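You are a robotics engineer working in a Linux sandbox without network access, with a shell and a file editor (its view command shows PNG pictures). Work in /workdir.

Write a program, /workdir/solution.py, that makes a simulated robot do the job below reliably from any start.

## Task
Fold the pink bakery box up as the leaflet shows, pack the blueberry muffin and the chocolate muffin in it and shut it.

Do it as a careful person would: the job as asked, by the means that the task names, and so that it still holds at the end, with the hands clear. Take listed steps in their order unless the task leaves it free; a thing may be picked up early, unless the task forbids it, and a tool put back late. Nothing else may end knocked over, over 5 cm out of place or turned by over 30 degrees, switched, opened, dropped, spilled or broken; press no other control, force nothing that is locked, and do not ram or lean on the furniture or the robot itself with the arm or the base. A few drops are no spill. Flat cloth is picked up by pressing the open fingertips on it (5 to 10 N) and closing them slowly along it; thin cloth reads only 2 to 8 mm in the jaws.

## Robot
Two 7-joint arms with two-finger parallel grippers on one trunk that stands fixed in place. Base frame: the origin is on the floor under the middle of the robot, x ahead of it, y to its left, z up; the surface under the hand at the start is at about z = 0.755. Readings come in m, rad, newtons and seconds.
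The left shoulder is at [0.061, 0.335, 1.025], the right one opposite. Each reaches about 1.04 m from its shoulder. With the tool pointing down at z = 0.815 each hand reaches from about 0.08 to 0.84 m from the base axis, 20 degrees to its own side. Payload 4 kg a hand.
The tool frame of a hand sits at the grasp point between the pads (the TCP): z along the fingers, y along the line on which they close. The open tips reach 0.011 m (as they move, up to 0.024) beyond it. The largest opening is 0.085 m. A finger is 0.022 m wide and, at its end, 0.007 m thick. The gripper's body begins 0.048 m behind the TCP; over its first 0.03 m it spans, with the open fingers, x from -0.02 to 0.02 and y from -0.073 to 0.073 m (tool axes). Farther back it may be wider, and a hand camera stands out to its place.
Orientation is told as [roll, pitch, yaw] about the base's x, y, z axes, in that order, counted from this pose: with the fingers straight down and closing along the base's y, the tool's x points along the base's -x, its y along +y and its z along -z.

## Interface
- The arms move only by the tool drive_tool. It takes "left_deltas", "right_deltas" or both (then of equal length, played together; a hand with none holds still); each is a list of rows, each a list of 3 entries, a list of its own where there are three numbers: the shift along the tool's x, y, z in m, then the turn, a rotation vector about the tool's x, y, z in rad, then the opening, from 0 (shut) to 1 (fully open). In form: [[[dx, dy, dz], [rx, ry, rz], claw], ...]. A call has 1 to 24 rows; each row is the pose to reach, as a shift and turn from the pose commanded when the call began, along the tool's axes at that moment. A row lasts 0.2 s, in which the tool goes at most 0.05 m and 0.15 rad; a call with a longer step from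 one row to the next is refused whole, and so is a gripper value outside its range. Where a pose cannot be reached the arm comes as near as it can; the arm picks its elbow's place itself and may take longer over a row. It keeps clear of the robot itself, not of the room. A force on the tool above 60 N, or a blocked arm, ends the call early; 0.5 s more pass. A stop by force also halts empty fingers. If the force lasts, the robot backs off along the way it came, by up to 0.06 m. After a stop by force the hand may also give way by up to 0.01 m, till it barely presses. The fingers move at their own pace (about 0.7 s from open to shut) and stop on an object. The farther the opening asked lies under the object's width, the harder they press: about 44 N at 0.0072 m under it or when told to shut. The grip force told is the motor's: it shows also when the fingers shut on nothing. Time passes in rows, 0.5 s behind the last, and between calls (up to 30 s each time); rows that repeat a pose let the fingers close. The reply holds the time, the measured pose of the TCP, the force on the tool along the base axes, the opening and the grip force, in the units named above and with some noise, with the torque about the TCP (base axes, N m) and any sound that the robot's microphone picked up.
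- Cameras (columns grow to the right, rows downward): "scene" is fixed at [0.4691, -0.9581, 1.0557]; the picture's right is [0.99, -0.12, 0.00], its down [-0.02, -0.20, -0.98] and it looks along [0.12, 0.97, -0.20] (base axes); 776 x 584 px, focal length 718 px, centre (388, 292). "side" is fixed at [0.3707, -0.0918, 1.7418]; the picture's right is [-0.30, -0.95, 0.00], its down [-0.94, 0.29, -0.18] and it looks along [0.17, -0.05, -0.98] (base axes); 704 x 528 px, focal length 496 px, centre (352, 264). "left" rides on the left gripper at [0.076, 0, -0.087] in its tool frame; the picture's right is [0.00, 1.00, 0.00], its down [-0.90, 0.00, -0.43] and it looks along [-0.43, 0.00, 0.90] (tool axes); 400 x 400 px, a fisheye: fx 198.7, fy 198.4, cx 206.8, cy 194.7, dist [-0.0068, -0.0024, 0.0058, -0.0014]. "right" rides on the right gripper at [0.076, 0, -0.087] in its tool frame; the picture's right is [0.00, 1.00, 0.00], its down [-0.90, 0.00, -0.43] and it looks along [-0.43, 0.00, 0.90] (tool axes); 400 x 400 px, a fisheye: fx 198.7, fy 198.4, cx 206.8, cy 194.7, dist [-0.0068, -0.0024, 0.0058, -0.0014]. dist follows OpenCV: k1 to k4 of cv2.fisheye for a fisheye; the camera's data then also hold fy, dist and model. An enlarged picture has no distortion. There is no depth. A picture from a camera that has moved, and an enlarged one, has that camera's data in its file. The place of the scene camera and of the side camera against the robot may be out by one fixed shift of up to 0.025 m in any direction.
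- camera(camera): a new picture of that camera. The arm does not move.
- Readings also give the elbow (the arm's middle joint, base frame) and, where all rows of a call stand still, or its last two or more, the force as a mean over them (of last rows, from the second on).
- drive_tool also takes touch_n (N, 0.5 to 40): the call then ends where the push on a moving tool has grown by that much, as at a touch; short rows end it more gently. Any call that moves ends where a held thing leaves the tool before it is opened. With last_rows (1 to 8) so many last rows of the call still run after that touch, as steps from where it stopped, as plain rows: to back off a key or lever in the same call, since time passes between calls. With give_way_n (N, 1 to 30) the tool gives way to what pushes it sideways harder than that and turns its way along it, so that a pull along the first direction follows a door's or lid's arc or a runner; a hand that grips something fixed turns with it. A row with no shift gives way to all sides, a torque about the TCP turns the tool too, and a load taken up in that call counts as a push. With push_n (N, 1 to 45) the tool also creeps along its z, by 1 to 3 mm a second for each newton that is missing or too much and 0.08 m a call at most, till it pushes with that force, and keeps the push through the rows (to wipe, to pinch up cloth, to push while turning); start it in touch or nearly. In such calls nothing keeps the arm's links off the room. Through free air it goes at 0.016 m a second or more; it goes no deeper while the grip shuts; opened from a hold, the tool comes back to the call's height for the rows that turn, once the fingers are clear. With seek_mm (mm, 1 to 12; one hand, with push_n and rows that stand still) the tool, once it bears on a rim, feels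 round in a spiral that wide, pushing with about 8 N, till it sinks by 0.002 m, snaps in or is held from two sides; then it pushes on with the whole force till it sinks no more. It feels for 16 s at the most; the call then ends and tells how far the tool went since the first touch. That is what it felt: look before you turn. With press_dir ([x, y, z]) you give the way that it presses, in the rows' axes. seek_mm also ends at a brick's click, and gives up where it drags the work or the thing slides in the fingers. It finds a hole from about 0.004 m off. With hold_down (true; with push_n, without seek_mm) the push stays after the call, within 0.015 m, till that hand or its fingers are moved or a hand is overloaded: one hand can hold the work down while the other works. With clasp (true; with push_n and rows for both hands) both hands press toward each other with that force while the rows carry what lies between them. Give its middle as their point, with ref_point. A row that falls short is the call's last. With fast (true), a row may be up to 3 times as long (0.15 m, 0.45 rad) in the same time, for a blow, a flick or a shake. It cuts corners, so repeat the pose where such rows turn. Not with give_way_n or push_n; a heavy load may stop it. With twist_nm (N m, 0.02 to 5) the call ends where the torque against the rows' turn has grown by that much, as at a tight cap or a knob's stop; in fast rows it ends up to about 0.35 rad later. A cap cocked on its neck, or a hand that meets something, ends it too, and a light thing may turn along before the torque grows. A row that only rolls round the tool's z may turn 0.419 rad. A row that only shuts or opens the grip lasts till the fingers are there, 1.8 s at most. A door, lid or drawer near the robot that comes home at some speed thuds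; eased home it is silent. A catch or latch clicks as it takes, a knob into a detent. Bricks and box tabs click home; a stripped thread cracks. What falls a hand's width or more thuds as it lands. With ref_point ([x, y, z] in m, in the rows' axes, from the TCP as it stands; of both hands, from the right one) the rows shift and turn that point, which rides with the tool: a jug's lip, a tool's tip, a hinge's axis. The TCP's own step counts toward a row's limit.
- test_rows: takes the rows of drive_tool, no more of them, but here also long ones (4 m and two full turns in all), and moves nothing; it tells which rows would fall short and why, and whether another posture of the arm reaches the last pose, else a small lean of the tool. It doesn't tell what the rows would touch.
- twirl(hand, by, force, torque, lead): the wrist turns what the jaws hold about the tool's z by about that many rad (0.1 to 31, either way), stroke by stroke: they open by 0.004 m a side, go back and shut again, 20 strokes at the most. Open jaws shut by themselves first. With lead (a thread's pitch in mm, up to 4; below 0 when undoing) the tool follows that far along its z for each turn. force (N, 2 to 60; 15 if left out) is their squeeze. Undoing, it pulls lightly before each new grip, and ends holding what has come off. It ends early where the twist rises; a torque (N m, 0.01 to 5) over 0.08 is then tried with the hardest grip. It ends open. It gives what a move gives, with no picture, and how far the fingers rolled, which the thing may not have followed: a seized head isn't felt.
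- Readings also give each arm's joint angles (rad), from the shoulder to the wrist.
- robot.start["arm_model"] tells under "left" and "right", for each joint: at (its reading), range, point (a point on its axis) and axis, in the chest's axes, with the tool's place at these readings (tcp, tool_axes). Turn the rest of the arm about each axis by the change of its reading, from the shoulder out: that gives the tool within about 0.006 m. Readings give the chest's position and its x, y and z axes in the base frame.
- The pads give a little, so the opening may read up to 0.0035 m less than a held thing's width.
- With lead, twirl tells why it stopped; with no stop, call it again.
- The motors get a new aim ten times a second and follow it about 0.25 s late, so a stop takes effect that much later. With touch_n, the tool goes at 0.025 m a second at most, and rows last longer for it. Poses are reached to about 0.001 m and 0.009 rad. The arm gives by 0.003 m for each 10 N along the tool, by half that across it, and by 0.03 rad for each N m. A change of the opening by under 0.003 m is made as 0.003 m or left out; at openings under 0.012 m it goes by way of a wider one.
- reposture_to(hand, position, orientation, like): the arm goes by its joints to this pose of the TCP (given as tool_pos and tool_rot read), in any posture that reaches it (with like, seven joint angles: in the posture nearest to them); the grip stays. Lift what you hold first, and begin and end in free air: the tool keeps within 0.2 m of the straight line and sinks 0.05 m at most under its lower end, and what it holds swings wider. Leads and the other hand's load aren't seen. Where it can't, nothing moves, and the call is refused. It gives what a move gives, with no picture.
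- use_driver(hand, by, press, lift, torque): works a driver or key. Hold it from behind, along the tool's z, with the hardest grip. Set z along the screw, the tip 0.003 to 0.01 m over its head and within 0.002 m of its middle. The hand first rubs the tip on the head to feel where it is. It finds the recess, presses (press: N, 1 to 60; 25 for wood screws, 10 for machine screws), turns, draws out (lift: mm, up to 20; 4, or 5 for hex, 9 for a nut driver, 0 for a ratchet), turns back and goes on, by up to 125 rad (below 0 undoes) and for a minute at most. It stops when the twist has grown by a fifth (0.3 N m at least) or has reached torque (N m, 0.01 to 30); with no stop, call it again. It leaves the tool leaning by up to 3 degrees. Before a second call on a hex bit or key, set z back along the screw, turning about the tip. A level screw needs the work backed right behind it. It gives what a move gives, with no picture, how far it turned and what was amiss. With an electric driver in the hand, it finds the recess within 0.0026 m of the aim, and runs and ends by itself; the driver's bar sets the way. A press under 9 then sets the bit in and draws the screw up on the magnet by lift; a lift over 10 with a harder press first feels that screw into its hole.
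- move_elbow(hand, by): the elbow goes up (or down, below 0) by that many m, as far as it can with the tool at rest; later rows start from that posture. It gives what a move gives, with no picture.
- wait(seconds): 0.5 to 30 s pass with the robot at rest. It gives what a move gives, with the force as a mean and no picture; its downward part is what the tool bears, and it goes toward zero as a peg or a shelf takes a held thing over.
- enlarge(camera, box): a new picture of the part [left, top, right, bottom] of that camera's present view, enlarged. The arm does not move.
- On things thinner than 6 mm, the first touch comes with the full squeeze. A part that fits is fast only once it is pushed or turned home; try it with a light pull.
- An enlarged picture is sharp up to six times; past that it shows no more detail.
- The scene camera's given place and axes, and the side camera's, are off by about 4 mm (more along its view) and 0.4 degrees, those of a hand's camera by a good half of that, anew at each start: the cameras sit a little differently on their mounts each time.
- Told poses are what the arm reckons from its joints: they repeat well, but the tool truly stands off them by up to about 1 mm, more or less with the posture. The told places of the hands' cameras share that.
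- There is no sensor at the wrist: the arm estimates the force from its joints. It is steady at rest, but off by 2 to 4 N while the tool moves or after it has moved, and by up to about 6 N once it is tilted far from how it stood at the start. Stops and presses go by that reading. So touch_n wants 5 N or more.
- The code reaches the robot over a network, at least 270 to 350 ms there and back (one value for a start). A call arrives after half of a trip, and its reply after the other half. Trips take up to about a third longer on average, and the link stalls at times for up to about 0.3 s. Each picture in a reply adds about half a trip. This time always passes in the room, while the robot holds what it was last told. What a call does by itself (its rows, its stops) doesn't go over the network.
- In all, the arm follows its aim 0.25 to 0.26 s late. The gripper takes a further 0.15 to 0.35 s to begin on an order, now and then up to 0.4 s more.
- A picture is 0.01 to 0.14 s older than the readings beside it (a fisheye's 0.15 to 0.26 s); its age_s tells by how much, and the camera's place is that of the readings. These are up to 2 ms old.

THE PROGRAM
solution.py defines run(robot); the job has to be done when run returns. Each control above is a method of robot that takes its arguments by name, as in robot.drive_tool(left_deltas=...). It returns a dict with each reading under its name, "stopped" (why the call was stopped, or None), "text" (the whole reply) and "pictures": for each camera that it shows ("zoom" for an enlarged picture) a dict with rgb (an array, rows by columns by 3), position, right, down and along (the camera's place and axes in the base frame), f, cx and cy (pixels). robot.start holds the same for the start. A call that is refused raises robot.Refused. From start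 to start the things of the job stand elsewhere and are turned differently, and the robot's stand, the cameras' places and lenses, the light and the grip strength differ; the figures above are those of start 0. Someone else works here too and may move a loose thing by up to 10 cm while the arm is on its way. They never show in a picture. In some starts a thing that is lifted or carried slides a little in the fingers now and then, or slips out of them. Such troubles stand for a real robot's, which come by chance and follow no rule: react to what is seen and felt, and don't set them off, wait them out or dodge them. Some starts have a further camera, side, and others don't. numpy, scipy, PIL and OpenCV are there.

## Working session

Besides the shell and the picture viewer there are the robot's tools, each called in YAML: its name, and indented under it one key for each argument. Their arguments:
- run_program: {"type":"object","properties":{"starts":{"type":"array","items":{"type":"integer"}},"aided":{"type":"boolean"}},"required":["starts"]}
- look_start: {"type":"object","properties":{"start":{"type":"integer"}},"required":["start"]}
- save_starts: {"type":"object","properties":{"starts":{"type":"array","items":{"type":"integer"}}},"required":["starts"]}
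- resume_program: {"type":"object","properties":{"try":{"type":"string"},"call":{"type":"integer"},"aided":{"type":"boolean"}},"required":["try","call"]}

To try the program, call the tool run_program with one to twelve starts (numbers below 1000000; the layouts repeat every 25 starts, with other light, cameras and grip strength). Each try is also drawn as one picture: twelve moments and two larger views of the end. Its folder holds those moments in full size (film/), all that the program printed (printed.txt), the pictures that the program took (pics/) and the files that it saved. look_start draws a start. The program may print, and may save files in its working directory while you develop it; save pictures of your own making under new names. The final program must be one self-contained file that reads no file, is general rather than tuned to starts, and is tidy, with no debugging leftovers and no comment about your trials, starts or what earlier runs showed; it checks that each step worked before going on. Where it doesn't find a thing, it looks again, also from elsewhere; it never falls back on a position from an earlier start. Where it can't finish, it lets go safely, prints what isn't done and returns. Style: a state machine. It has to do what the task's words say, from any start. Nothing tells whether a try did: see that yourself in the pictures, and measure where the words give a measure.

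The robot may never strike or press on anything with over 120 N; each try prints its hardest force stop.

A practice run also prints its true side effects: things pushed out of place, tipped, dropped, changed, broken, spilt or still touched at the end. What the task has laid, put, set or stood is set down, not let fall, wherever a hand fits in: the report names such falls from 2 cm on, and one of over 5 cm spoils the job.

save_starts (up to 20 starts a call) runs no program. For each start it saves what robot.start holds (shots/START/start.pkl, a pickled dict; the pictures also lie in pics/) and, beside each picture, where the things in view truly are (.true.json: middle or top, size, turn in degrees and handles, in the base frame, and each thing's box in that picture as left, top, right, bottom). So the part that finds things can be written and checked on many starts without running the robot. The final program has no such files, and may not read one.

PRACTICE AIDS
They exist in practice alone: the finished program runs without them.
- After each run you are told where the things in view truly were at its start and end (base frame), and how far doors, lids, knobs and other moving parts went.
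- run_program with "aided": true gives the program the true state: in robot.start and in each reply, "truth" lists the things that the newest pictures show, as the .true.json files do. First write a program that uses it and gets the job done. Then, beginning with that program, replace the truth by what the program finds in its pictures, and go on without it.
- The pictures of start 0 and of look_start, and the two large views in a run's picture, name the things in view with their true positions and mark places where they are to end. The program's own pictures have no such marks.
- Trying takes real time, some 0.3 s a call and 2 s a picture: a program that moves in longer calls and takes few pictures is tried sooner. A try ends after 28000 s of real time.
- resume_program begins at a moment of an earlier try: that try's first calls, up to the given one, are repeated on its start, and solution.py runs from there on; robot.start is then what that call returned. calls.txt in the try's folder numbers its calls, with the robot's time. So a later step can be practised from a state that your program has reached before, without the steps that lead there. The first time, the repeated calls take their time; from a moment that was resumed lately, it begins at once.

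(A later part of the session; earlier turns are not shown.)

```bash
cd /workdir && cat src/b_eyes.py
```

```text
# ---------------------------------------------------------------- the pictures

CLEAR = 0.35                                # the least score at which a muffin counts as seen


def sample(image, pixels):
    if not pixels.size:
        return np.zeros(pixels.shape[:-1] + image.shape[2:], image.dtype)
    flat = np.ascontiguousarray(pixels.reshape(-1, pixels.shape[-2], 2), np.float32)
    return cv2.remap(image, flat, None, cv2.INTER_LINEAR).reshape(pixels.shape[:-1] + image.shape[2:])


def unit(vectors):
    return vectors / (np.linalg.norm(vectors, axis=-1, keepdims=True) + 1e-9)


def table_grid(xs, ys, height=0):
    return np.stack(np.broadcast_arrays(xs[:, None], ys[None, :], TABLE + height), -1)


class View:
    """One picture of a hand's camera. Its colour has three channels: light, pinkness and warmth."""

    def __init__(self, picture, pose, mount):
        self.origin, self.mount = 1000 * np.array(picture['position']), mount
        self.axes = np.array([picture[axis] for axis in ('right', 'down', 'along')])
        self.focal, self.centre = np.array([picture['f'], picture['fy']]), np.array([picture['cx'], picture['cy']])
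        self.lens = np.r_[picture['dist'][::-1], 1]
        logs = np.log(cv2.GaussianBlur(picture['rgb'].astype(np.float32), (0, 0), 0.7) + 12)
        self.colour = logs @ np.float32([[0.3, 1, 1], [0.5, -2.5, 0], [0.2, 1.5, -1]])
        weighed = self.colour * np.float32([1, 1.5, 0.7])
        self.slopes = [cv2.Sobel(weighed, cv2.CV_32F, *order, scale=1 / 8) for order in ((1, 0), (0, 1))]
        free = np.zeros(logs.shape[:2], np.uint8)
        cv2.circle(free, (len(free) // 2,) * 2, 205, 1, -1)
        half, tip = pose.gap / 2, tip_length(pose.gap)
        for side in (-1, 1):
            for outline in (((half - 2, tip + 2), (half + 16, tip + 2), (half + 36, tip - 48), (half - 2, tip - 44)),
                            ((half - 2, tip - 40), (half + 36, tip - 44), (75, -80), (0, -80), (0, -44))):
                corners = np.array([(x * (13 if z > tip - 20 else 20), side * y, z) for y, z in outline for x in (-1, 1)])
                cv2.fillConvexPoly(free, cv2.convexHull(np.int32(self.project(pose.p + corners @ pose.R.T))), 0)
        self.free = cv2.erode(free, np.ones((5, 5)), borderValue=0).astype(np.float32)

    def eye(self):
        return self.origin + self.mount[:3] @ self.axes

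    def project(self, points):
        rays = (points - self.eye()) @ self.axes.T
        rays = rays + np.cross(rays, np.radians(self.mount[3:]))
        radius = np.hypot(rays[..., 0], rays[..., 1]) + 1e-9
        angle = np.arctan2(radius, rays[..., 2])
        scale = angle * np.polyval(self.lens, np.minimum(angle, 1.3) ** 2) / radius
        return self.centre + self.focal * rays[..., :2] * scale[..., None]

    def at(self, points):
        """The colour at these points of the room, and whether each is in free view."""
        pixels = self.project(points)
        return sample(self.colour, pixels), sample(self.free, pixels) > 0.99

    def contrast(self, pixels, normals):
        """How sharply the colour changes across these pixels."""
        across = sum(sample(slope, pixels) * normals[..., i:i + 1] for i, slope in enumerate(self.slopes))
        return np.linalg.norm(across, axis=-1)


def best_peak(steps, profile, merit, reach):
    """For each profile the place of its likeliest peak near 0, and that peak's merit."""
    before, after = np.roll(profile, 1, 1), np.roll(profile, -1, 1)
    merit = merit * (profile >= before) * (profile > after) * (np.abs(steps) <= reach + 0.5)
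    pick = np.arange(len(profile)), np.argmax(merit * np.exp(-0.5 * (steps / reach) ** 2), 1)
    shift = 0.25 * (after - before)[pick] / ((2 * profile - before - after)[pick] + 1e-6)
    return steps[pick[1]] + np.clip(shift, -0.3, 0.3), merit[pick]


def rim_points():
    """Points along all edges of the flat blank, their outward normals, their panels and whether they lie on a crease."""
    found = []
    for index, (name, panel) in enumerate(PANELS.items()):
        outline = np.array(panel.outline, float)
        for a, b in zip(outline, np.roll(outline, -1, 0)):
            count, normal = max(1, round(np.linalg.norm(b - a) / 5)), unit(np.array([b[1] - a[1], a[0] - b[0]]))
            for point in a + (b - a) * (np.arange(count)[:, None] + 0.5) / count:
                beyond = [other for other, each in PANELS.items() if other != name
                          and cv2.pointPolygonTest(np.float32(each.outline), tuple(point + 0.4 * normal), False) > 0]
                if panel.parent not in beyond:
                    found.append((*point, 0, *normal, 0, index, list(PANELS).index(beyond[0]) if beyond else 0))
    found = np.array(found)
    return found[:, :3], found[:, 3:6], found[:, 6].astype(int), found[:, 7].astype(int)


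def panel_map():
    """Which panel lies at each half millimetre of the flat blank, counted from 1."""
    image = np.zeros((1024, 1024), np.uint8)
    for index, panel in enumerate(PANELS.values()):
        cv2.fillPoly(image, [np.int32(np.round(2 * np.array(panel.outline) + 512))], index + 1)
    return image


RIM, RIM_NORMAL, RIM_PANEL, RIM_CHILD = rim_points()
PANEL_MAP = panel_map()


def stacked_frames(box):
    frames = box.frames()
    return tuple(np.array([frames[name][i] for name in PANELS]) for i in (0, 1))


def card_ahead(frames, eye, points):
    """For each point, how far along the ray from the eye the first card lies (inf where there is none)."""
    R, shift = frames
    start, rays = np.einsum('pi,pij->pj', eye - shift, R), unit(points - eye) @ R
    distance = -start[:, 2:] / np.where(np.abs(rays[..., 2]) < 1e-6, 1e-6, rays[..., 2])
    cell = np.clip(2 * (start[:, None, :2] + distance[..., None] * rays[..., :2]) + 512.5, 0, 1023).astype(int)
    hit = (PANEL_MAP[cell[..., 1], cell[..., 0]] == np.arange(1, len(R) + 1)[:, None]) & (distance > 0)
    return np.where(hit, distance, np.inf).min(0)


class Edges:
    """The edges of a box that a view should show."""

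    def __init__(self, box, view):
        self.view = view
        frames, eye = stacked_frames(box), view.eye()
        R, shift = frames[0][RIM_PANEL], frames[1][RIM_PANEL]
        points = np.einsum('nij,nj->ni', R, RIM) + shift
        rays, along = unit(points - eye), np.einsum('nij,nj->ni', R, np.cross(W, RIM_NORMAL))
        facing = -np.sum(rays * R[..., 2], 1)
        aside = np.cross(rays, along) * np.sign(facing)[:, None]
        distance, bend = np.linalg.norm(points - eye, axis=1), np.abs(list(box.folds.values()))[RIM_CHILD]
        pixels = view.project(points)
        shown = ((RIM_CHILD == 0) | (bend > 40)) & (sample(view.free, pixels) > 0.99)
        shown &= (card_ahead(frames, eye, points) > distance - 3) & (np.linalg.norm(aside, axis=1) > 0.25)
        shown &= (pixels > 3).all(1) & (pixels < len(view.free) - 4).all(1)
        self.index = np.flatnonzero(shown)
        points, aside, distance, self.pixels = points[shown], unit(aside[shown]), distance[shown], pixels[shown]
        self.flat = RIM[shown] + HALF * np.outer(np.sign(facing[shown]), W)
        tangent = view.project(points + along[shown]) - self.pixels
        self.normals = unit(tangent[:, ::-1] * (1, -1))
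        self.normals *= np.sign(np.sum(self.normals * (view.project(points + aside) - self.pixels), 1))[:, None]
        sides = [np.isfinite(card_ahead(frames, eye, points + aside * distance[:, None] * way)) for way in (-0.012, 0.012)]
        self.outline = sides[0].astype(int) - sides[1]
        behind = card_ahead(frames, eye, points + aside * distance[:, None] * 0.012)
        self.seam = (RIM_CHILD[shown] == 0) & (np.abs(behind - distance) < 5)
        self.cut = ((RIM_CHILD == 0) & (np.einsum('ni,nij,nj->n', rays, R, RIM_NORMAL) < -0.4))[shown] & ~self.seam
        self.thickness = np.sum((self.place(frames) - self.pixels) * self.normals, 1)

    def place(self, frames):
        R, shift = (each[RIM_PANEL[self.index]] for each in frames)
        return self.view.project(np.einsum('nij,nj->ni', R, self.flat) + shift)

    def measure(self, frames, reach):
        """How far along its normal each edge is seen from where it should be, and how clearly.

        An edge of the outline is pinker on its inner side, and a cut edge that faces the camera is a white line.
        """
        view, steps = self.view, np.arange(-reach - 3, reach + 3.1, 0.5)
        line = self.place(frames)[:, None] + steps[:, None] * self.normals[:, None]
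        free, colour, contrast = sample(view.free, line), sample(view.colour, line), view.contrast(line, self.normals[:, None])
        before, after = np.roll(colour, 4, 1), np.roll(colour, -4, 1)
        outline = self.outline[:, None]
        favour = np.where(outline, np.clip(outline * (before - after)[..., 1] / 0.1, 0, 1), 0.5 * ~self.seam[:, None])
        error, clear = best_peak(steps, contrast, np.tanh(contrast / 0.12) * favour * free, reach)
        whiter = np.maximum(colour - np.maximum(before, after), 0)[..., 0]
        middle, white = best_peak(steps, colour[..., 0], np.tanh(whiter / 0.2) * free, reach)
        use = self.cut & (white > 0.5)
        return np.where(use, middle + self.thickness, error), np.where(use, white, clear)


def refine(boxes, views, loose=(), reaches=(6, 4, 3, 2, 2), mounts=None):
    """Moves each box until its edges lie on those of its views; loose creases may turn, and so may camera mounts."""
    size = 3 + len(loose)
    first = np.concatenate([[box.x, box.y, box.yaw] + [box.folds[name] for name in loose] for box in boxes]
                           + [np.zeros(6) for _ in mounts or ()])
    spread = np.array(([30, 30, 15] + [8] * len(loose)) * len(boxes) + [2.5, 2.5, 3.5, 0.25, 0.25, 0.25] * len(mounts or ()))

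    def unpack(values):
        for i, hand in enumerate(mounts or ()):
            mounts[hand][:] = values[size * len(boxes) + 6 * i:][:6]
        return [Box(*part[:3], {**box.folds, **dict(zip(loose, part[3:]))})
                for box, part in zip(boxes, values[:size * len(boxes)].reshape(-1, size))]
    values = first.copy()
    for reach in reaches:
        edges = [[Edges(box, view) for view in group] for box, group in zip(unpack(values), views)]

        def across(values):
            frames = [stacked_frames(box) for box in unpack(values)]
            return np.concatenate([np.sum(each.place(frame) * each.normals, 1)
                                   for frame, group in zip(frames, edges) for each in group])
        error, clear = np.hstack([each.measure(stacked_frames(box), reach)
                                  for box, group in zip(unpack(values), edges) for each in group])
        here = across(values)
        slope = np.column_stack([(across(values + nudge) - here) / 0.05 for nudge in 0.05 * np.eye(len(values))])
        step = np.zeros(len(values))
        for scale in np.geomspace(reach, max(0.5, reach / 4), 5):
            weight = clear ** 2 / (1 + ((error - slope @ step) / scale) ** 2) ** 2
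            step = np.linalg.solve(slope.T * weight @ slope + np.diag(spread ** -2.0),
                                   slope.T * weight @ error + (first - values) / spread ** 2)
        values = values + step
    return unpack(values)


def support(box, views):
    """For each of the box's expected edge points, how clearly the views show it, and whether it is on the outline."""
    found = []
    for view in views:
        edges = Edges(box, view)
        error, clear = edges.measure(stacked_frames(box), 2)
        found.append(np.array([clear * np.exp(-0.5 * (error / 1.5) ** 2), edges.outline != 0])[:, ~edges.seam])
    return np.hstack(found)


def evidence(box, views):
    clear, outline = support(box, views)
    return np.sum(clear - np.where(outline, 0.3, 0.15))


def agreement(box, views):
    """The share of the box's expected outline that the views show."""
    clear, outline = support(box, views)
    return np.sum(outline * (clear > 0.2)) / max(outline.sum(), 60)


def locked(box):
    """The angles that rolled side walls hold fast."""
    folds = {}
    for hand in filter(box.rolled, NAME):
        folds.update({NAME[hand] + part: 89.4 for part in (' outer', ' top', ' inner', ' front ear', ' back ear')}, front=89.6)
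    return folds


def settle(box, views, creases):
    """Fits a box that is roughly in place, and tries each of these creases at all angles."""
    def fit(box, reaches):
        standing = ['back', 'lid', 'front'] if box.folds['back'] > 40 else []
        loose = [name for name in PANELS if name in creases + standing and name not in locked(box)]
        return refine([box.folded(locked(box))], [views], loose, reaches)[0]
    expected = box.folds
    box = fit(box, (8, 6, 4))
    for name in creases:
        def merit(angle):
            return evidence(box.folded({name: angle}), views) + 3 * np.exp(-0.5 * ((angle - expected[name]) / 8) ** 2)
        box = box.folded({name: max([box.folds[name], *np.arange(-12.0, 112, 3)], key=merit)})
    return fit(box, (4, 3, 2, 2))


def relocate(box, views):
    """Searches the surroundings for a box of this shape."""
    R, shift = stacked_frames(box)
    rows, columns = np.nonzero(PANEL_MAP[::24, ::24])
    panel, flat = PANEL_MAP[24 * rows, 24 * columns] - 1, np.c_[12 * columns - 256, 12 * rows - 256, 0 * rows]
    points = np.einsum('nij,nj->ni', R[panel], flat) + shift[panel] - box.c
    places = box.c + table_grid(*[np.arange(-132, 133, 6.0)] * 2, -TABLE).reshape(-1, 3)
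    best = (-np.inf,)
    for yaw in range(-40, 41, 5):
        score = 0
        for view in views:
            colour, free = view.at(places[:, None] + points @ rot(W, yaw).T)
            score = score + np.where(free, np.clip(colour[..., 1], 0, 0.33), 0.2).mean(1)
        best = max(best, (score.max(), *places[score.argmax(), :2], box.yaw + yaw))
    return Box(*best[1:], box.folds)


def find_blank(views):
    """Searches the whole table for the flat blank."""
    xs, ys = np.arange(100, 1100, 5.0), np.arange(-700, 500, 5.0)
    colours, free = map(np.array, zip(*(view.at(table_grid(xs, ys)) for view in views)))
    pink = np.sum(np.clip(colours[..., 1], -0.1, 0.4) * free, 0) / np.maximum(free.sum(0), 1)
    pink = np.float32(np.where(free.any(0), pink, 0.12))
    best = (-np.inf,)
    for yaw in range(-180, 180, 3):
        offsets = table_grid(np.arange(-54, 55) * 5.0, np.arange(-54, 55) * 5.0) @ rot(W, yaw)
        inside = np.float32(sample(PANEL_MAP, 2 * offsets[..., :2] + 512) > 0)
        shape = inside - cv2.blur(inside, (7, 7))
        _, score, _, (column, row) = cv2.minMaxLoc(cv2.filter2D(pink, -1, shape))
        best = max(best, (score, xs[row], ys[column], yaw))
    return Box(*best[1:])


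def find_table_edge(views, box):
    """The table's near edge, as the x where it crosses y = 0 and its slope dx/dy."""
    xs, ys = np.arange(box.x - 330, box.x), np.arange(-500, 200, 10.0)
    grid = table_grid(xs, ys)
    covered = cv2.dilate(sample(PANEL_MAP, 2 * box.local(grid)[..., :2] + 512), np.ones((15, 3))) > 0
    steps = 0
    for view in views:
        colour, free = view.at(grid)
        red = (0.6 * colour[..., 2] + 0.4 * colour[..., 1]).astype(np.float32)
        wide = cv2.filter2D(red, -1, np.float32([-1] * 14 + [0] + [1] * 14)[:, None] / 14)
        narrow = cv2.filter2D(red, -1, np.float32([-1] * 3 + [0] + [1] * 3)[:, None] / 3)
        usable = cv2.erode(np.uint8(free & ~covered), np.ones((29, 1)), borderValue=0)
        steps = steps + usable * np.sqrt(np.clip(wide, 0, 0.3) * np.clip(narrow, 0, 0.3))
    scores = []
    for slope in np.arange(-0.15, 0.15, 0.004):
        rows = np.arange(len(xs))[:, None] + slope * ys
        sums = sample(np.float32(steps), np.stack(np.broadcast_arrays(np.arange(len(ys)), rows), -1)).mean(1)
        scores.append((sums.max(), xs[sums.argmax()], slope))
    score, x, slope = max(scores)
    return (x, slope) if score > 0.025 else None


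def find_muffin(view, name, middle, span, height):
    """Looks within this span of a place for a muffin that stands at this height; tells how clear it is and its foot.

    Its top is a disc with a sharp rim: dull brown, or yellow with dark berries.
    """
    steps = np.arange(-span - 40, span + 41.0)
    grid = table_grid(middle[0] + steps, middle[1] + steps, height + CAP)
    colour, free = view.at(grid)
    light, pink, warm = np.moveaxis(cv2.medianBlur(colour, 5), -1, 0)
    radius = np.hypot(*np.mgrid[-40:41, -40:41])
    disc, ring = radius < 24, (radius > 31) & (radius < 38)

    def mean(image, part):
        return cv2.filter2D(np.float32(image * free), -1, np.float32(part / part.sum()))
    if name.startswith('blueberry'):
        yellow = cv2.morphologyEx(np.clip((-0.15 - pink) / 0.25, 0, 1), cv2.MORPH_CLOSE, np.ones((9, 9)))
        soft = cv2.GaussianBlur(colour[..., 0], (0, 0), 1.5)
        xx, xy, yy = (cv2.Sobel(soft, cv2.CV_32F, *order, scale=1 / 4) for order in ((2, 0), (1, 1), (0, 2)))
        berries = np.clip(((xx + yy) / 2 - np.hypot((xx - yy) / 2, xy) - 0.005) / 0.005, 0, 1) * yellow * (warm > 0.3)
        studded = cv2.dilate(mean(berries, disc) - 2 * mean(berries, radius > 27), np.ones((9, 9)))
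        alike = (mean(yellow, disc) - 0.2 * mean(yellow, ring)) * np.clip(studded / 0.04, 0, 1)
    else:
        brown = np.exp(-((pink - 0.09) / 0.25) ** 2 - ((warm - 0.55) / 0.35) ** 2) * np.clip((5.1 - light) / 0.4, 0, 1)
        alike = mean(brown, disc) - 0.5 * mean(brown, ring)
    weighed = cv2.GaussianBlur(colour * np.float32([1, 2.5, 2]), (0, 0), 1.2)
    slopes = [cv2.Sobel(weighed, cv2.CV_32F, *order, scale=1 / 8) for order in ((0, 1), (1, 0))]
    rim = 0
    for a in range(0, 180, 6):
        across = np.tanh(np.linalg.norm(slopes[0] * float(cos(a)) + slopes[1] * float(sin(a)), axis=-1) / 0.1) * free
        for side in (-27, 27):
            rim = rim + np.roll(across, (round(side * cos(a)), round(side * sin(a))), (0, 1)) / 60
    score = cv2.GaussianBlur(np.float32(rim * alike), (0, 0), 1)[40:-40, 40:-40]
    return score.max(), grid[40:-40, 40:-40].reshape(-1, 3)[score.argmax()] - CAP * W


def cross_check(views, name, middle, span):
    """The foot of a muffin that two views show at one place, on the board or on the table; else None."""
    options = []
    for height in (BOARD_TOP, 0):
        (first, a), (second, b) = (find_muffin(view, name, middle, span, height) for view in views)
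        options.append((np.linalg.norm(a - b), min(first, second), b))
    apart, score, foot = min(options, key=lambda option: option[0])
    return foot if apart < 8 and score > CLEAR else None


class Eyes:
    """Follows the box with the hands' cameras, and learns from the flat blank how these sit on their mounts."""

    def __init__(self, arms):
        self.arms, self.mounts = arms, {hand: np.zeros(6) for hand in NAME}
        self.blanks, self.groups, self.views = [], [], []

    def view(self, hand):
        picture = self.arms.call('camera', camera=NAME[hand])['pictures'][NAME[hand]]
        return View(picture, self.arms.measured(hand), self.mounts[hand])

    def find_blank(self):
        """The flat blank, and the table's edge in front of it."""
        views = [self.view(hand) for hand in NAME]
        box, = refine([find_blank(views)], [views])
        edge = find_table_edge(views, box)
        if agreement(box, views) < 0.5 or edge is None:
            raise Trouble("the blank or the table's edge is not in sight")
        self.blanks, self.groups = [box], [views]
        return box, edge

    def track(self, box, expected):
        """Finds the box again after a move that should have set these creases; None where it is not in sight."""
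        views = self.views = [self.view(hand) for hand in NAME]
        creases = [name for name in PANELS if name in expected and 'top' not in name]
        guesses = [box.folded(expected), box][:2 if expected else 1]

        def likeliest(boxes):
            return max(boxes, key=lambda each: evidence(each, views) + 5 * (each is boxes[0]))
        found = likeliest([settle(guess, views, creases) for guess in guesses])
        if agreement(found, views) < 0.6:
            found = likeliest([found] + [settle(relocate(guess, views), views, creases) for guess in guesses])
        if agreement(found, views) < 0.5:
            return None
        return found if any(found.folds.values()) else self.calibrate(found, views, box)

    def calibrate(self, blank, views, before):
        if before is self.blanks[-1] and np.linalg.norm(blank.c - before.c) < 8 and abs(blank.yaw - before.yaw) < 2:
            self.groups[-1] += views
        else:
            self.blanks.append(blank)
            self.groups.append(views)
        self.blanks = refine(self.blanks, self.groups, (), (4, 3, 2, 2), self.mounts)
        return self.blanks[-1]

    def lid_flush(self, box):
        """Whether the last views show the dark slit on the lid's far side, which a lid that stands proud hides."""
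        for hand, view in zip(NAME, self.views):
            across = table_grid(-hand * np.arange(56, 78, 0.5), np.arange(-34, -10, 3.0), WALL - TABLE)
            light = view.at(box.point(across))[0][..., 0].mean(1)
            banks = np.minimum(np.maximum.accumulate(light), np.maximum.accumulate(light[::-1])[::-1])
            if np.max(banks - light) > 0.2:
                return True
        return False
```

```bash
cd /workdir && cat src/c_moves.py
```

```text
# ---------------------------------------------------------------- the folds

PARK = (175, -25, 125), attitude(45)
SCOOP = attitude(15, 25, 90)
LID_CREASE = np.array([0, 44.5, 62.7])
ELBOWS_OUT = {LEFT: [-0.35, 1.05, -1.28, 1.95, 0.9, 0.4, 0.35], RIGHT: [-1.35, 1.08, -1.22, 1.7, 0.25, 1.15, 1.7]}
GENTLE = 47                                 # the opening that holds a muffin with about 3 N, which leaves no dent
FRONT_GRIP = np.array([25, -44.5, 42]), attitude(35)
SIDE_GRIP = np.array([73.4, -18, 48]), attitude(0, 22, 270)


def under_front_edge(edge):
    """The fingertip that carries the front wall's free edge on its side."""
    tip = edge - 11 * SCOOP[:, 0] + 16 * SCOOP[:, 2]
    return (35, tip[1], tip[2]), SCOOP, 0, 14


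def rolling(outer, inner, lean, depth):
    """One finger on the inner wall and one behind the outer wall, which stand at these angles."""
    R, foot = attitude(lean, 8, 270), np.array([WIDTH, -4, HALF])
    spread, behind = -R[:, 1], outward(outer - 90)
    point = foot + WALL * outward(outer) + 4.9 * outward(outer + inner / 2) + depth * outward(outer + inner)
    normal = outward(outer + inner - 90)
    first = point + normal * (HALF - (FINGER * (0, 1, 1) @ R.T @ normal).min())
    gap = 57 if inner < 90 else min(70, (HALF + (foot - first) @ behind) / (spread @ behind))
    return first + spread * gap / 2, R, gap, 15


def straddling(crease, out, angle, R):
    """The near finger on a flap of the upright lid, folded by this angle, and the far one behind the lid."""
    point = crease + 34 * (out * cos(angle) - V * sin(angle))
    first = clear_of(point, V * cos(angle) + out * sin(angle), R, [-np.sign(R[1, 1])])
    gap = np.interp(angle, (90, 120), (70, 35)) if angle < 120 else crease[1] + HALF - first[1]
    return first + V * gap / 2, R, gap, 14


def pinching(lid, tuck, gap=40):
    """The near finger on the tuck and the far one on the lid, their ridge between the two."""
    ridge, lean = LID_CREASE + LID * backward(90 + lid), min(12, lid / 4)
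    depth = (gap * cos(lid - lean) - HALF * (1 - cos(tuck))) / sin(tuck)
    near = ridge + depth * backward(90 + lid + tuck) + HALF * backward(lid + tuck)
    return near + backward(lean) * gap / 2 + 3.4 * W, attitude(18, lean), gap, 7


def pressing(lid, lean, gap):
    """The far finger on the middle of the lid and the near one clear of it."""
    far = LID_CREASE + 47 * backward(90 + lid) + HALF * backward(lid)
    return far - backward(lean) * gap / 2 + 3.4 * W, attitude(18, lean), gap, 5


class Hands:
    """The two hands' moves on the box. Each fold begins and ends with both hands parked beside the box."""

    def __init__(self, arms):
        self.arms, self.box, self.taken_from = arms, None, None

    def go(self, ways, check=None, **options):
        self.arms.go({hand: [self.box.pose(hand, *pose) for pose in way] for hand, way in ways.items()}, check, **options)

    def park(self):
        """Parks both hands, with the elbows out so that the wrists can turn freely."""
        self.go({hand: [PARK] for hand in NAME})
        for hand, joints in ELBOWS_OUT.items():
            now = self.arms.read(hand, 'joint angles')
            if abs(now[2] - joints[2]) > 0.2 or now[5] < 0:
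                self.arms.reposture(hand, self.box.pose(hand, *PARK), joints)

    def stay(self, seconds):
        self.arms.call('wait', seconds=seconds)

    def retreat(self):
        """Puts back a muffin that is still held, lets go of the card and draws both hands out."""
        arms = self.arms
        if self.taken_from is not None:
            held = arms.aim[LEFT]
            if held.p[2] > self.over(self.taken_from, 24, held.gap).p[2] and self.holding():
                arms.go({LEFT: [held._replace(p=np.r_[held.p[:2], TABLE + 110]), self.over(self.taken_from, 90, held.gap),
                                self.over(self.taken_from, 18, held.gap, 15)]})
            arms.grip(LEFT, 60)
        self.taken_from = None
        for hand in NAME:
            if arms.aim[hand].gap == 0 and arms.measured(hand).gap > 1:
                arms.grip(hand, 22)
        arms.go({hand: pose._replace(p=pose.p - pose.R[:, 2] * np.clip(TABLE + 150 - pose.p[2], 0, 90), step=15)
                 for hand, pose in arms.aim.items()})
        if self.box:
            self.park()

    def pull_free(self, end, shift):
        """Holds the board down at this end and drags the blank out from under it by this shift."""
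        start, goal, R = self.box, Box(self.box.x + shift[0], self.box.y + shift[1], self.box.yaw), attitude(8)

        def on_board(w, step=45):
            return end.pose(LEFT, (0, 0, w), attitude(), 70, step)

        def on_floor(box, w, step=45):
            return box.pose(RIGHT, (40, 5, w), R, 50, step)
        self.arms.go({LEFT: [on_board(110), on_board(20, 25), on_board(10, 5)],
                      RIGHT: [on_floor(start, 110), on_floor(start, 10, 25), on_floor(start, -1, 5), on_floor(goal, -1, 8),
                              on_floor(goal, 10, 5)]})
        self.arms.go({LEFT: [on_board(20, 5), on_board(130)], RIGHT: [on_floor(goal, 20), on_floor(goal, 130)]})
        self.box = goal
        self.stand_back()

    def stand_back(self):
        """Takes both hands high up on either side of the box."""
        spot = Box(self.box.x - 30, self.box.y, -90)
        self.arms.go({hand: spot.pose(hand, (230, 0, 200), attitude(35)) for hand in NAME})

    def slide(self, goal):
        """Cages the flat blank at two opposite inside corners and slides it to the goal."""
        start, diagonal = self.box, 1 if self.box.yaw > goal.yaw - 3 else -1

        def corners(box, spare, w, step):
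            return [box.pose(hand, (123.7 + spare, -hand * diagonal * (51.5 + spare), w), attitude(), 0, step)
                    for hand in NAME]
        a, b = np.array([start.x, start.y, start.yaw]), np.array([goal.x, goal.y, goal.yaw + 5 * diagonal])
        path = [Box(*a + (b - a) * (f, min(1, 1.5 * f), f)) for f in np.linspace(0, 1, 7)[1:]] + [goal]
        way = [corners(start, 9, 80, 45), corners(start, 9, 8, 30), corners(start, 9, -1.5, 5), corners(start, 2, -1.5, 5)]
        way += [corners(box, 2, -1.5, 9) for box in path]
        way += [corners(goal, 1, -1.5, 3), corners(goal, 6, 3, 5), corners(goal, 6, 80, 45)]
        self.arms.go(dict(zip(NAME, map(list, zip(*way)))))
        self.box = goal
        self.park()

    def lift_lid(self):
        """Breaks the back crease by tilting the floor up from the table's edge, so that the lid rises."""
        R = attitude(25)
        press = clear_of(np.array([30, 68, HALF]), W, R)

        def tilt(floor, front):
            return under_front_edge(DEPTH * V + 2 * DEPTH * backward(180 - floor) + WALL * backward(180 - floor - front))
        self.go({RIGHT: [(press + 25 * W, R), (press + 5 * W, R, 0, 15), (press - 7 * W, R, 0, 6)],
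                 LEFT: [((35, -140, 60), SCOOP)]})
        self.go({LEFT: [((35, -135, -18), SCOOP)] + [tilt(*angles) for angles in (
            (0, -5), (0, 5), (0, 15), (2, 25), (6, 33), (14, 38), (25, 40), (36, 42), (48, 44))]})
        self.stay(3)
        self.go({LEFT: [tilt(30, 35), tilt(15, 25), ((35, -140, 60), SCOOP), ((90, -130, 120), SCOOP)]})
        self.go({RIGHT: [(press + 10 * W, R, 0, 6), ((120, 55, 120), R)]})
        self.park()

    def fold_back(self):
        """Gets under the raised lid, stands the back wall up and folds it far over, so that it stays up."""
        hold = attitude(25, 50, 270)
        press = clear_of(np.array([45, -22, HALF]), W, hold)

        def behind_lid(back, lid, along, off, u, camera):
            tip = DEPTH * V + WALL * backward(back) + along * backward(back + lid) + off * backward(back + lid - 90)
            return tip + u * U, attitude(45, 0, camera), 0, 15

        def on_wall(back, lean=45):
            R = attitude(lean, 0, 90)
            return clear_of((40, DEPTH, HALF) + 50 * backward(back), backward(back - 90), R), R, 0, 12
        under, nearer = attitude(45, 0, 0), attitude(42, 12, 0)
        self.go({LEFT: [(press + (10, -20, 80), hold), (press + 10 * W, hold, 0, 25), (press - 10 * W, hold, 0, 6)],
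                 RIGHT: [((175, 110, 120), under), ((145, 205, 80), nearer)]})
        self.go({RIGHT: [((110, 205, 40), nearer), ((95, 205, 14), attitude(45, 6, 0)), ((50, 202, 14), under, 0, 15)]
                 + [behind_lid(*pose) for pose in (
                     (22, 5, 102, 24, 48, 10), (35, 12, 102, 24, 48, 30), (48, 20, 102, 20, 48, 55),
                     (60, 28, 102, 14, 48, 80), (72, 35, 102, 12, 48, 90), (80, 28, 50, 13, 44, 90),
                     (86, 20, 15, 13, 40, 90))]
                 + [on_wall(90), on_wall(105), on_wall(120), on_wall(135, 42), on_wall(150, 38)]})
        self.stay(5)
        self.go({RIGHT: [on_wall(a) for a in (130, 110, 90, 75)] + [((175, 100, 100), attitude(45, 0, 90))]})
        self.go({LEFT: [(press + 5 * W, hold, 0, 6), (press + (10, -20, 80), hold)],
                 RIGHT: [((180, 100, 110), attitude(45, 0, 90))]})
        self.park()

    def fold_front(self):
        """Takes the front wall up from the table's edge and folds it far over, so that it stays up."""
        hold = attitude(50, 0, 90)
        press = clear_of(np.array([58, 27, HALF]), W, hold)

        def on_wall(a):
            if a < 105:
                return under_front_edge(-DEPTH * V + WALL * backward(180 - a))
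            return clear_of((35, -DEPTH, HALF) + 47 * backward(180 - a), backward(270 - a), SCOOP), SCOOP, 0, 14
        self.go({RIGHT: [((170, -5, 100), hold), (press + (20, -8, 20), hold), (press + 5 * W, hold, 0, 15),
                         (press - 10.5 * W, hold, 0, 6)],
                 LEFT: [((35, -140, 60), SCOOP)]})
        self.go({LEFT: [((35, -135, -18), SCOOP)] + [on_wall(a) for a in (*range(-5, 150, 10), 156)]})
        self.stay(6)
        self.go({LEFT: [on_wall(a) for a in (135, 115, 95, 75)] + [((55, -100, 105), SCOOP)]})
        self.go({RIGHT: [(press + 5 * W, hold, 0, 6), (press + (80, -25, 100), hold)]})
        self.park()

    def fold_ears(self, hand, ends):
        """Folds the ears at these ends (1 back, -1 front) far in, while the other hand holds the floor down."""
        R, hold = attitude(55, 0, 90), attitude(12, 0, 270)
        press = clear_of(np.array([0, -14, HALF]), W, hold)

        def on_ear(end, a):
            point = np.array([73.5 + 28 * cos(a), end * (DEPTH - 28 * sin(a)), 12])
            return clear_of(point, np.array([sin(a), end * cos(a), 0]), R), R, 0, 12
        self.go({-hand: [(press + (20, 0, 100), hold), (press + 12 * W, hold, 0, 25), (press - 10 * W, hold, 0, 6)],
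                 hand: [((155, -20, 100), R), ((150, 0, 28), R)]})
        for end in ends:
            self.go({hand: [((150, 80 * end, 20), R), ((102, 80 * end, 12), R)]
                     + [on_ear(end, a) for a in (*range(-15, 156, 15), 159)]})
            self.stay(6)
            self.go({hand: [on_ear(end, a) for a in (135, 115, 95, 75)] + [((150, 10 * end, 24), R)]})
        self.go({-hand: [(press + 10 * W, hold, 0, 6), (press + (20, 0, 100), hold)],
                 hand: [((155, 0, 30), R), ((155, -20, 100), R)]})
        self.park()

    def hold_front(self, holder, meanwhile):
        """One hand takes the box by its front wall, while the other goes to this pose."""
        grip, R = FRONT_GRIP
        self.go({holder: [(grip + (25, -3, 45), R, 50), (grip, R, 50, 20)] + [(grip, R, gap) for gap in (30, 15, 0, 0, 0)],
                 -holder: [meanwhile]})
        if not 0.3 < self.arms.measured(holder).gap < 4:
            raise Trouble('the front wall is not between the fingers')

    def free_front(self, holder):
        grip, R = FRONT_GRIP
        self.arms.grip(holder, 40)
        self.go({holder: [(grip + (30, 0, 50), R, 40, 25)]})

    def lean_back(self):
        """Leans the back wall out before the side walls can lock it, which leaves room for a hand in the box."""
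        R = attitude(25, 0, 270)

        def on_wall(a):
            return clear_of((35, DEPTH, HALF) + 52 * backward(a), backward(a + 90), R), R, 0, 8
        self.hold_front(LEFT, ((55, 5, 100), R))
        self.go({RIGHT: [((38, 15, 55), R, 0, 25)] + [on_wall(a) for a in (85, 70, 55, 55, 55, 55, 75)]
                 + [((45, 20, 70), R), ((70, 0, 115), R)]})
        self.free_front(LEFT)
        self.park()

    def fold_side(self, hand):
        """Tilts the box to get under a side wall, stands that up and rolls its inner wall over the ears."""
        R, holder, (grip, hold) = attitude(45), -hand, FRONT_GRIP
        tilt, pivot = rot(V, 12), WIDTH * U

        def on_wall(a):
            return clear_of((WIDTH, -8, 0) + 50 * outward(a), outward(a - 90), R), R, 0, 12
        self.hold_front(holder, ((228, -8, 60), R))
        self.go({holder: [(grip + 4 * W, hold, 0, 3)]})
        self.go({holder: [(pivot + tilt @ (grip + 8 * W - pivot), tilt @ hold, 0, 10)], hand: [((225, -8, 16), R)]})
        self.go({hand: [((178, -8, 16), R, 0, 20)]})
        self.go({holder: [(grip, hold, 0, 5)]})
        if self.arms.read(holder, 'contact_force')[2] > 12:
            raise Trouble('the front wall has slipped in the fingers')
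        self.go({hand: [on_wall(a) for a in (45, 60, 75, 91)]})
        self.stay(4)
        way = [rolling(*pose) for pose in (
            (50, 0, 45, 35), (62, 30, 45, 38), (72, 50, 45, 40), (82, 70, 42, 42), (90, 90, 36, 42),
            (90, 110, 28, 42), (90, 125, 16, 44), (90, 138, 5, 46), (90, 146, -3, 46))]
        low = way[-1][0][2]
        for gap, lean, rise in ((26, -2, 0.5), (21, -1, 1), (16, 0, 1.5), (11, 0, 2), (6, 0, 2.5), (0, 0, 2.5)):
            way += [((76.6 - max(gap, 6) / 2, -4, low + rise), attitude(lean, 8, 270), gap, 15)] * 2
        self.go({hand: [on_wall(70), on_wall(50), ((190, -4, 70), attitude(45, 4, 225), 50)] + way + way[-2:]})
        self.arms.grip(hand, 20)
        self.seat(hand)

    def seat(self, hand):
        """Wipes the inner wall's tab into its slot, presses on the wall's top till it clicks home, and lets go."""
        astride, R = attitude(0, 8, 270), attitude(8, 5, 270)
        self.go({hand: [((73.4, -2, 15), astride, 20, 15), ((83.5, -2, 15), astride, 20, 4), ((83.5, -2, 6), astride, 20, 3),
                        ((73.4, -2, 6), astride, 20, 5), ((73.4, -8, 76), astride, 20, 20)]
                 + [((71.5, -6, 76), R, 0)] * 3 + [((71.5, -6, 68), R, 0, 8)]})
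        for w in (60, 58.8, 57.6):
            self.go({hand: [((71.5, -6, w), R, 0, 3)] * 2})
            if self.arms.clicked:
                break
        self.go({hand: [((71.5, -6, 70), R, 0, 5), ((82, -10, 110), R), ((150, -20, 125), attitude(25, 4, 250))]})
        self.free_front(-hand)
        self.park()

    def latch(self, hand):
        """Seats a side wall that is rolled but has not clicked."""
        astride = attitude(0, 8, 270)
        self.hold_front(-hand, ((150, -20, 125), attitude(25, 4, 250), 28))
        self.go({hand: [((75, -12, 100), astride, 28), ((73.4, -8, 76), astride, 28), ((73.4, -6, 45), astride, 28, 15)]})
        self.seat(hand)

    def hold_side(self):
        """The left hand takes the box by its left wall."""
        grip, R = SIDE_GRIP
        self.go({LEFT: [(grip + (2, -24, 57), R, 30), (grip + (0, -12, 30), R, 30), (grip, R, 30, 15), (grip, R, 15)]})
        if not 4 < self.arms.grip(LEFT, 0) < 10:
            raise Trouble('the side wall is not between the fingers')

    def free_side(self):
        grip, R = SIDE_GRIP
        self.arms.grip(LEFT, 25)
        self.go({LEFT: [(grip + (0, -24, 57), R, 25)]})

    def over(self, muffin, height, gap, step=45):
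        """The left hand's pose with its fingertips this far above the muffin's foot, leaning toward its shoulder."""
        spot = Box(*muffin[:2], np.degrees(np.arctan2(muffin[1] - 335, muffin[0] - 60)))
        return spot.pose(LEFT, (0, 0, muffin[2] - TABLE + height), attitude(12), gap, step)

    def hover(self, spot, height):
        self.arms.go({LEFT: self.over(spot, height, 75)})

    def peer(self, u):
        """Takes the left hand's camera over the open box."""
        self.go({LEFT: [((u, 0, 125), attitude(12), 75)]})

    def holding(self):
        """Whether the left hand feels a muffin between its fingers."""
        for _ in range(2):
            self.stay(0.7)
            if self.arms.read(LEFT, 'grasp_force') > 0.5:
                return True
        return False

    def pack(self, muffin, place):
        """Takes the muffin gently by its rim, carries it low and sets it down in the box at this u."""
        arms, R = self.arms, attitude(12)

        def check():
            if not self.holding():
                raise Trouble('the muffin is not between the fingers')
        self.taken_from = muffin
        arms.go({LEFT: [self.over(muffin, 60, 75), self.over(muffin, 18, 75, 25), self.over(muffin, 18, 58)]})
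        arms.go({LEFT: [self.over(muffin, 18, GENTLE)] * 6})
        check()
        arms.go({LEFT: self.over(muffin, 34, GENTLE, 10)}, check)
        check()
        self.go({LEFT: [((165, 0, 46), R, GENTLE, 25), ((135, 0, 96), R, GENTLE, 20), ((-place, 8, 96), R, GENTLE, 20),
                        ((-place, 13, 70), R, GENTLE, 15), ((-place, 14, 20), R, GENTLE, 10)]}, check)
        self.taken_from = None
        self.go({LEFT: [((-place, 15, 20), R, 56)] * 4 + [((-place, 15, 60), R, 56, 10), ((-place, 0, 125), R, 56)]})
        self.park()

    def fold_tuck(self):
        """Creases the tuck only a little: its spring against the front wall is what keeps the lid shut."""
        R, crease = attitude(32), np.array([5, 47.5, 147.2])
        way = [straddling(crease, W, a, R) for a in (0, 15, 30, 45, 60, 75, 90, 105, 112)]
        self.go({LEFT: [((150, -25, 170), attitude(45), 70), ((150, 110, 200), attitude(45), 70), ((30, 110, 200), R, 70), ((5, 110, 182), R, 70)] + way + way[-1:] * 3})
        self.stay(2)
        self.go({LEFT: way[7:2:-1] + [(way[3][0] + (25, 0, 35), R, 70), ((150, 60, 200), attitude(45), 70)]})

    def fold_wing(self, hand):
        R, crease = attitude(75), np.array([67.6, 47.5, 110])
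        way = [straddling(crease, U, a, R) for a in (*range(0, 151, 15), 163)]
        self.go({hand: [((155, 40, 160), R, 70), ((150, 115, 120), R, 70), ((100, 115, 110), R, 70)] + way + way[-1:] * 3})
        self.stay(5)
        self.go({hand: way[10:5:-1] + [((155, 45, 120), R, 70)]})

    def fold_far_flaps(self, place):
        """With the box drawn to this place, the right hand clamps the lid; the left folds the tuck and its own wing."""
        folds = self.box.folds

        def clamp(u, back, lid, gap, step=45):
            tip = (u, DEPTH, HALF) + WALL * backward(back) + 21 * backward(back + lid)
            return tip, attitude(85, back + lid - 90), gap, step
        back, lid = folds['back'], folds['lid']
        self.hold_side()
        self.box = place.folded(folds)
        self.go({LEFT: [(*SIDE_GRIP, 0, 6)]})
        self.go({RIGHT: [clamp(170, back, lid, 60), clamp(130, back, lid, 60), clamp(56, back, lid, 60, 20)]
                 + [clamp(56, back, lid, gap) for gap in (40, 20, 0, 0, 0)]})
        if not 0.3 < self.arms.measured(RIGHT).gap < 4:
            raise Trouble('the lid is not between the fingers')
        self.go({RIGHT: [clamp(56, (back + 86) / 2, lid / 2, 0, 5), clamp(56, 86, 4, 0, 5)]})
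        self.free_side()
        if folds['tuck'] < 45:
            self.fold_tuck()
        else:
            self.go({LEFT: [PARK]})
        if folds['left wing'] < 85:
            self.fold_wing(LEFT)
        self.arms.grip(RIGHT, 50)
        self.go({RIGHT: [clamp(160, 86, 4, 50)]})
        self.park()

    def fold_near_wing(self):
        self.hold_side()
        self.fold_wing(RIGHT)
        self.free_side()
        self.park()

    def backing(self, end, spare, step=45):
        """The right hand's finger beside the back wall (end 1) or the front wall (end -1)."""
        R = attitude(55, 12 if end < 0 else -8, 90)
        return clear_of(np.array([50, end * (DEPTH + spare), 42]), end * V, R), R, 0, step

    def beside(self, end):
        tip, R, _, _ = self.backing(end, 14)
        return tip + (65, 0, 20), R

    def shut(self):
        """Holds the tuck against the wings, steers it in behind the front wall and presses the lid home."""
        lid, tuck = np.clip(self.box.folds['lid'] - 3, 0, 44), max(54, self.box.folds['tuck'] - 6)
        tip, R, gap, _ = pinching(lid, tuck)
        self.go({RIGHT: [self.beside(1), self.backing(1, 14, 25), self.backing(1, -1, 6)],
                 LEFT: [((130, -5, 215), attitude(30), gap), ((*tip[:2], 215), attitude(24), gap), (tip + 10 * W, R, gap, 20)]})
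        self.go({LEFT: [pinching(lid, a) for a in np.linspace(tuck, 108, 6)]
                 + [pinching(*pose) for pose in ((10, 110), (20, 111), (30, 113), (40, 117), (46, 120)) if pose[0] > lid]})
        self.go({LEFT: [pinching(*pose) for pose in ((51, 120), (56, 120), (60, 116), (65, 111), (70, 106), (75, 102))]},
                touch_n=12)
        self.go({RIGHT: [self.backing(1, 8, 6), self.beside(1), self.beside(-1), self.backing(-1, 14, 25),
                         self.backing(-1, 0, 6)]})
        self.go({LEFT: [pressing(75, 9, 46), pressing(76, 5, 54), pressing(78, 2, 64)]
                 + [pressing(a, 2, 70) for a in (80, 84, 88, 92, 96)]})
        self.square_up()

    def press_home(self):
        """Presses a lid that is nearly shut and squares the front wall."""
        tip, R, gap, _ = pressing(80, 2, 70)
        self.go({LEFT: [(tip + (30, 0, 50), R, gap), (tip, R, gap, 20), pressing(96, 2, 70)],
                 RIGHT: [self.beside(-1), self.backing(-1, 16, 25)]})
        self.square_up()

    def square_up(self):
        self.go({RIGHT: [self.backing(-1, -3, 4)]})
        self.stay(3)
        tip, R, gap, _ = pressing(80, 2, 70)
        self.go({LEFT: [(tip, R, gap, 6), (tip + (30, 0, 60), R, gap)],
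                 RIGHT: [self.backing(-1, 10, 6), self.beside(-1)]})
        self.park()
```

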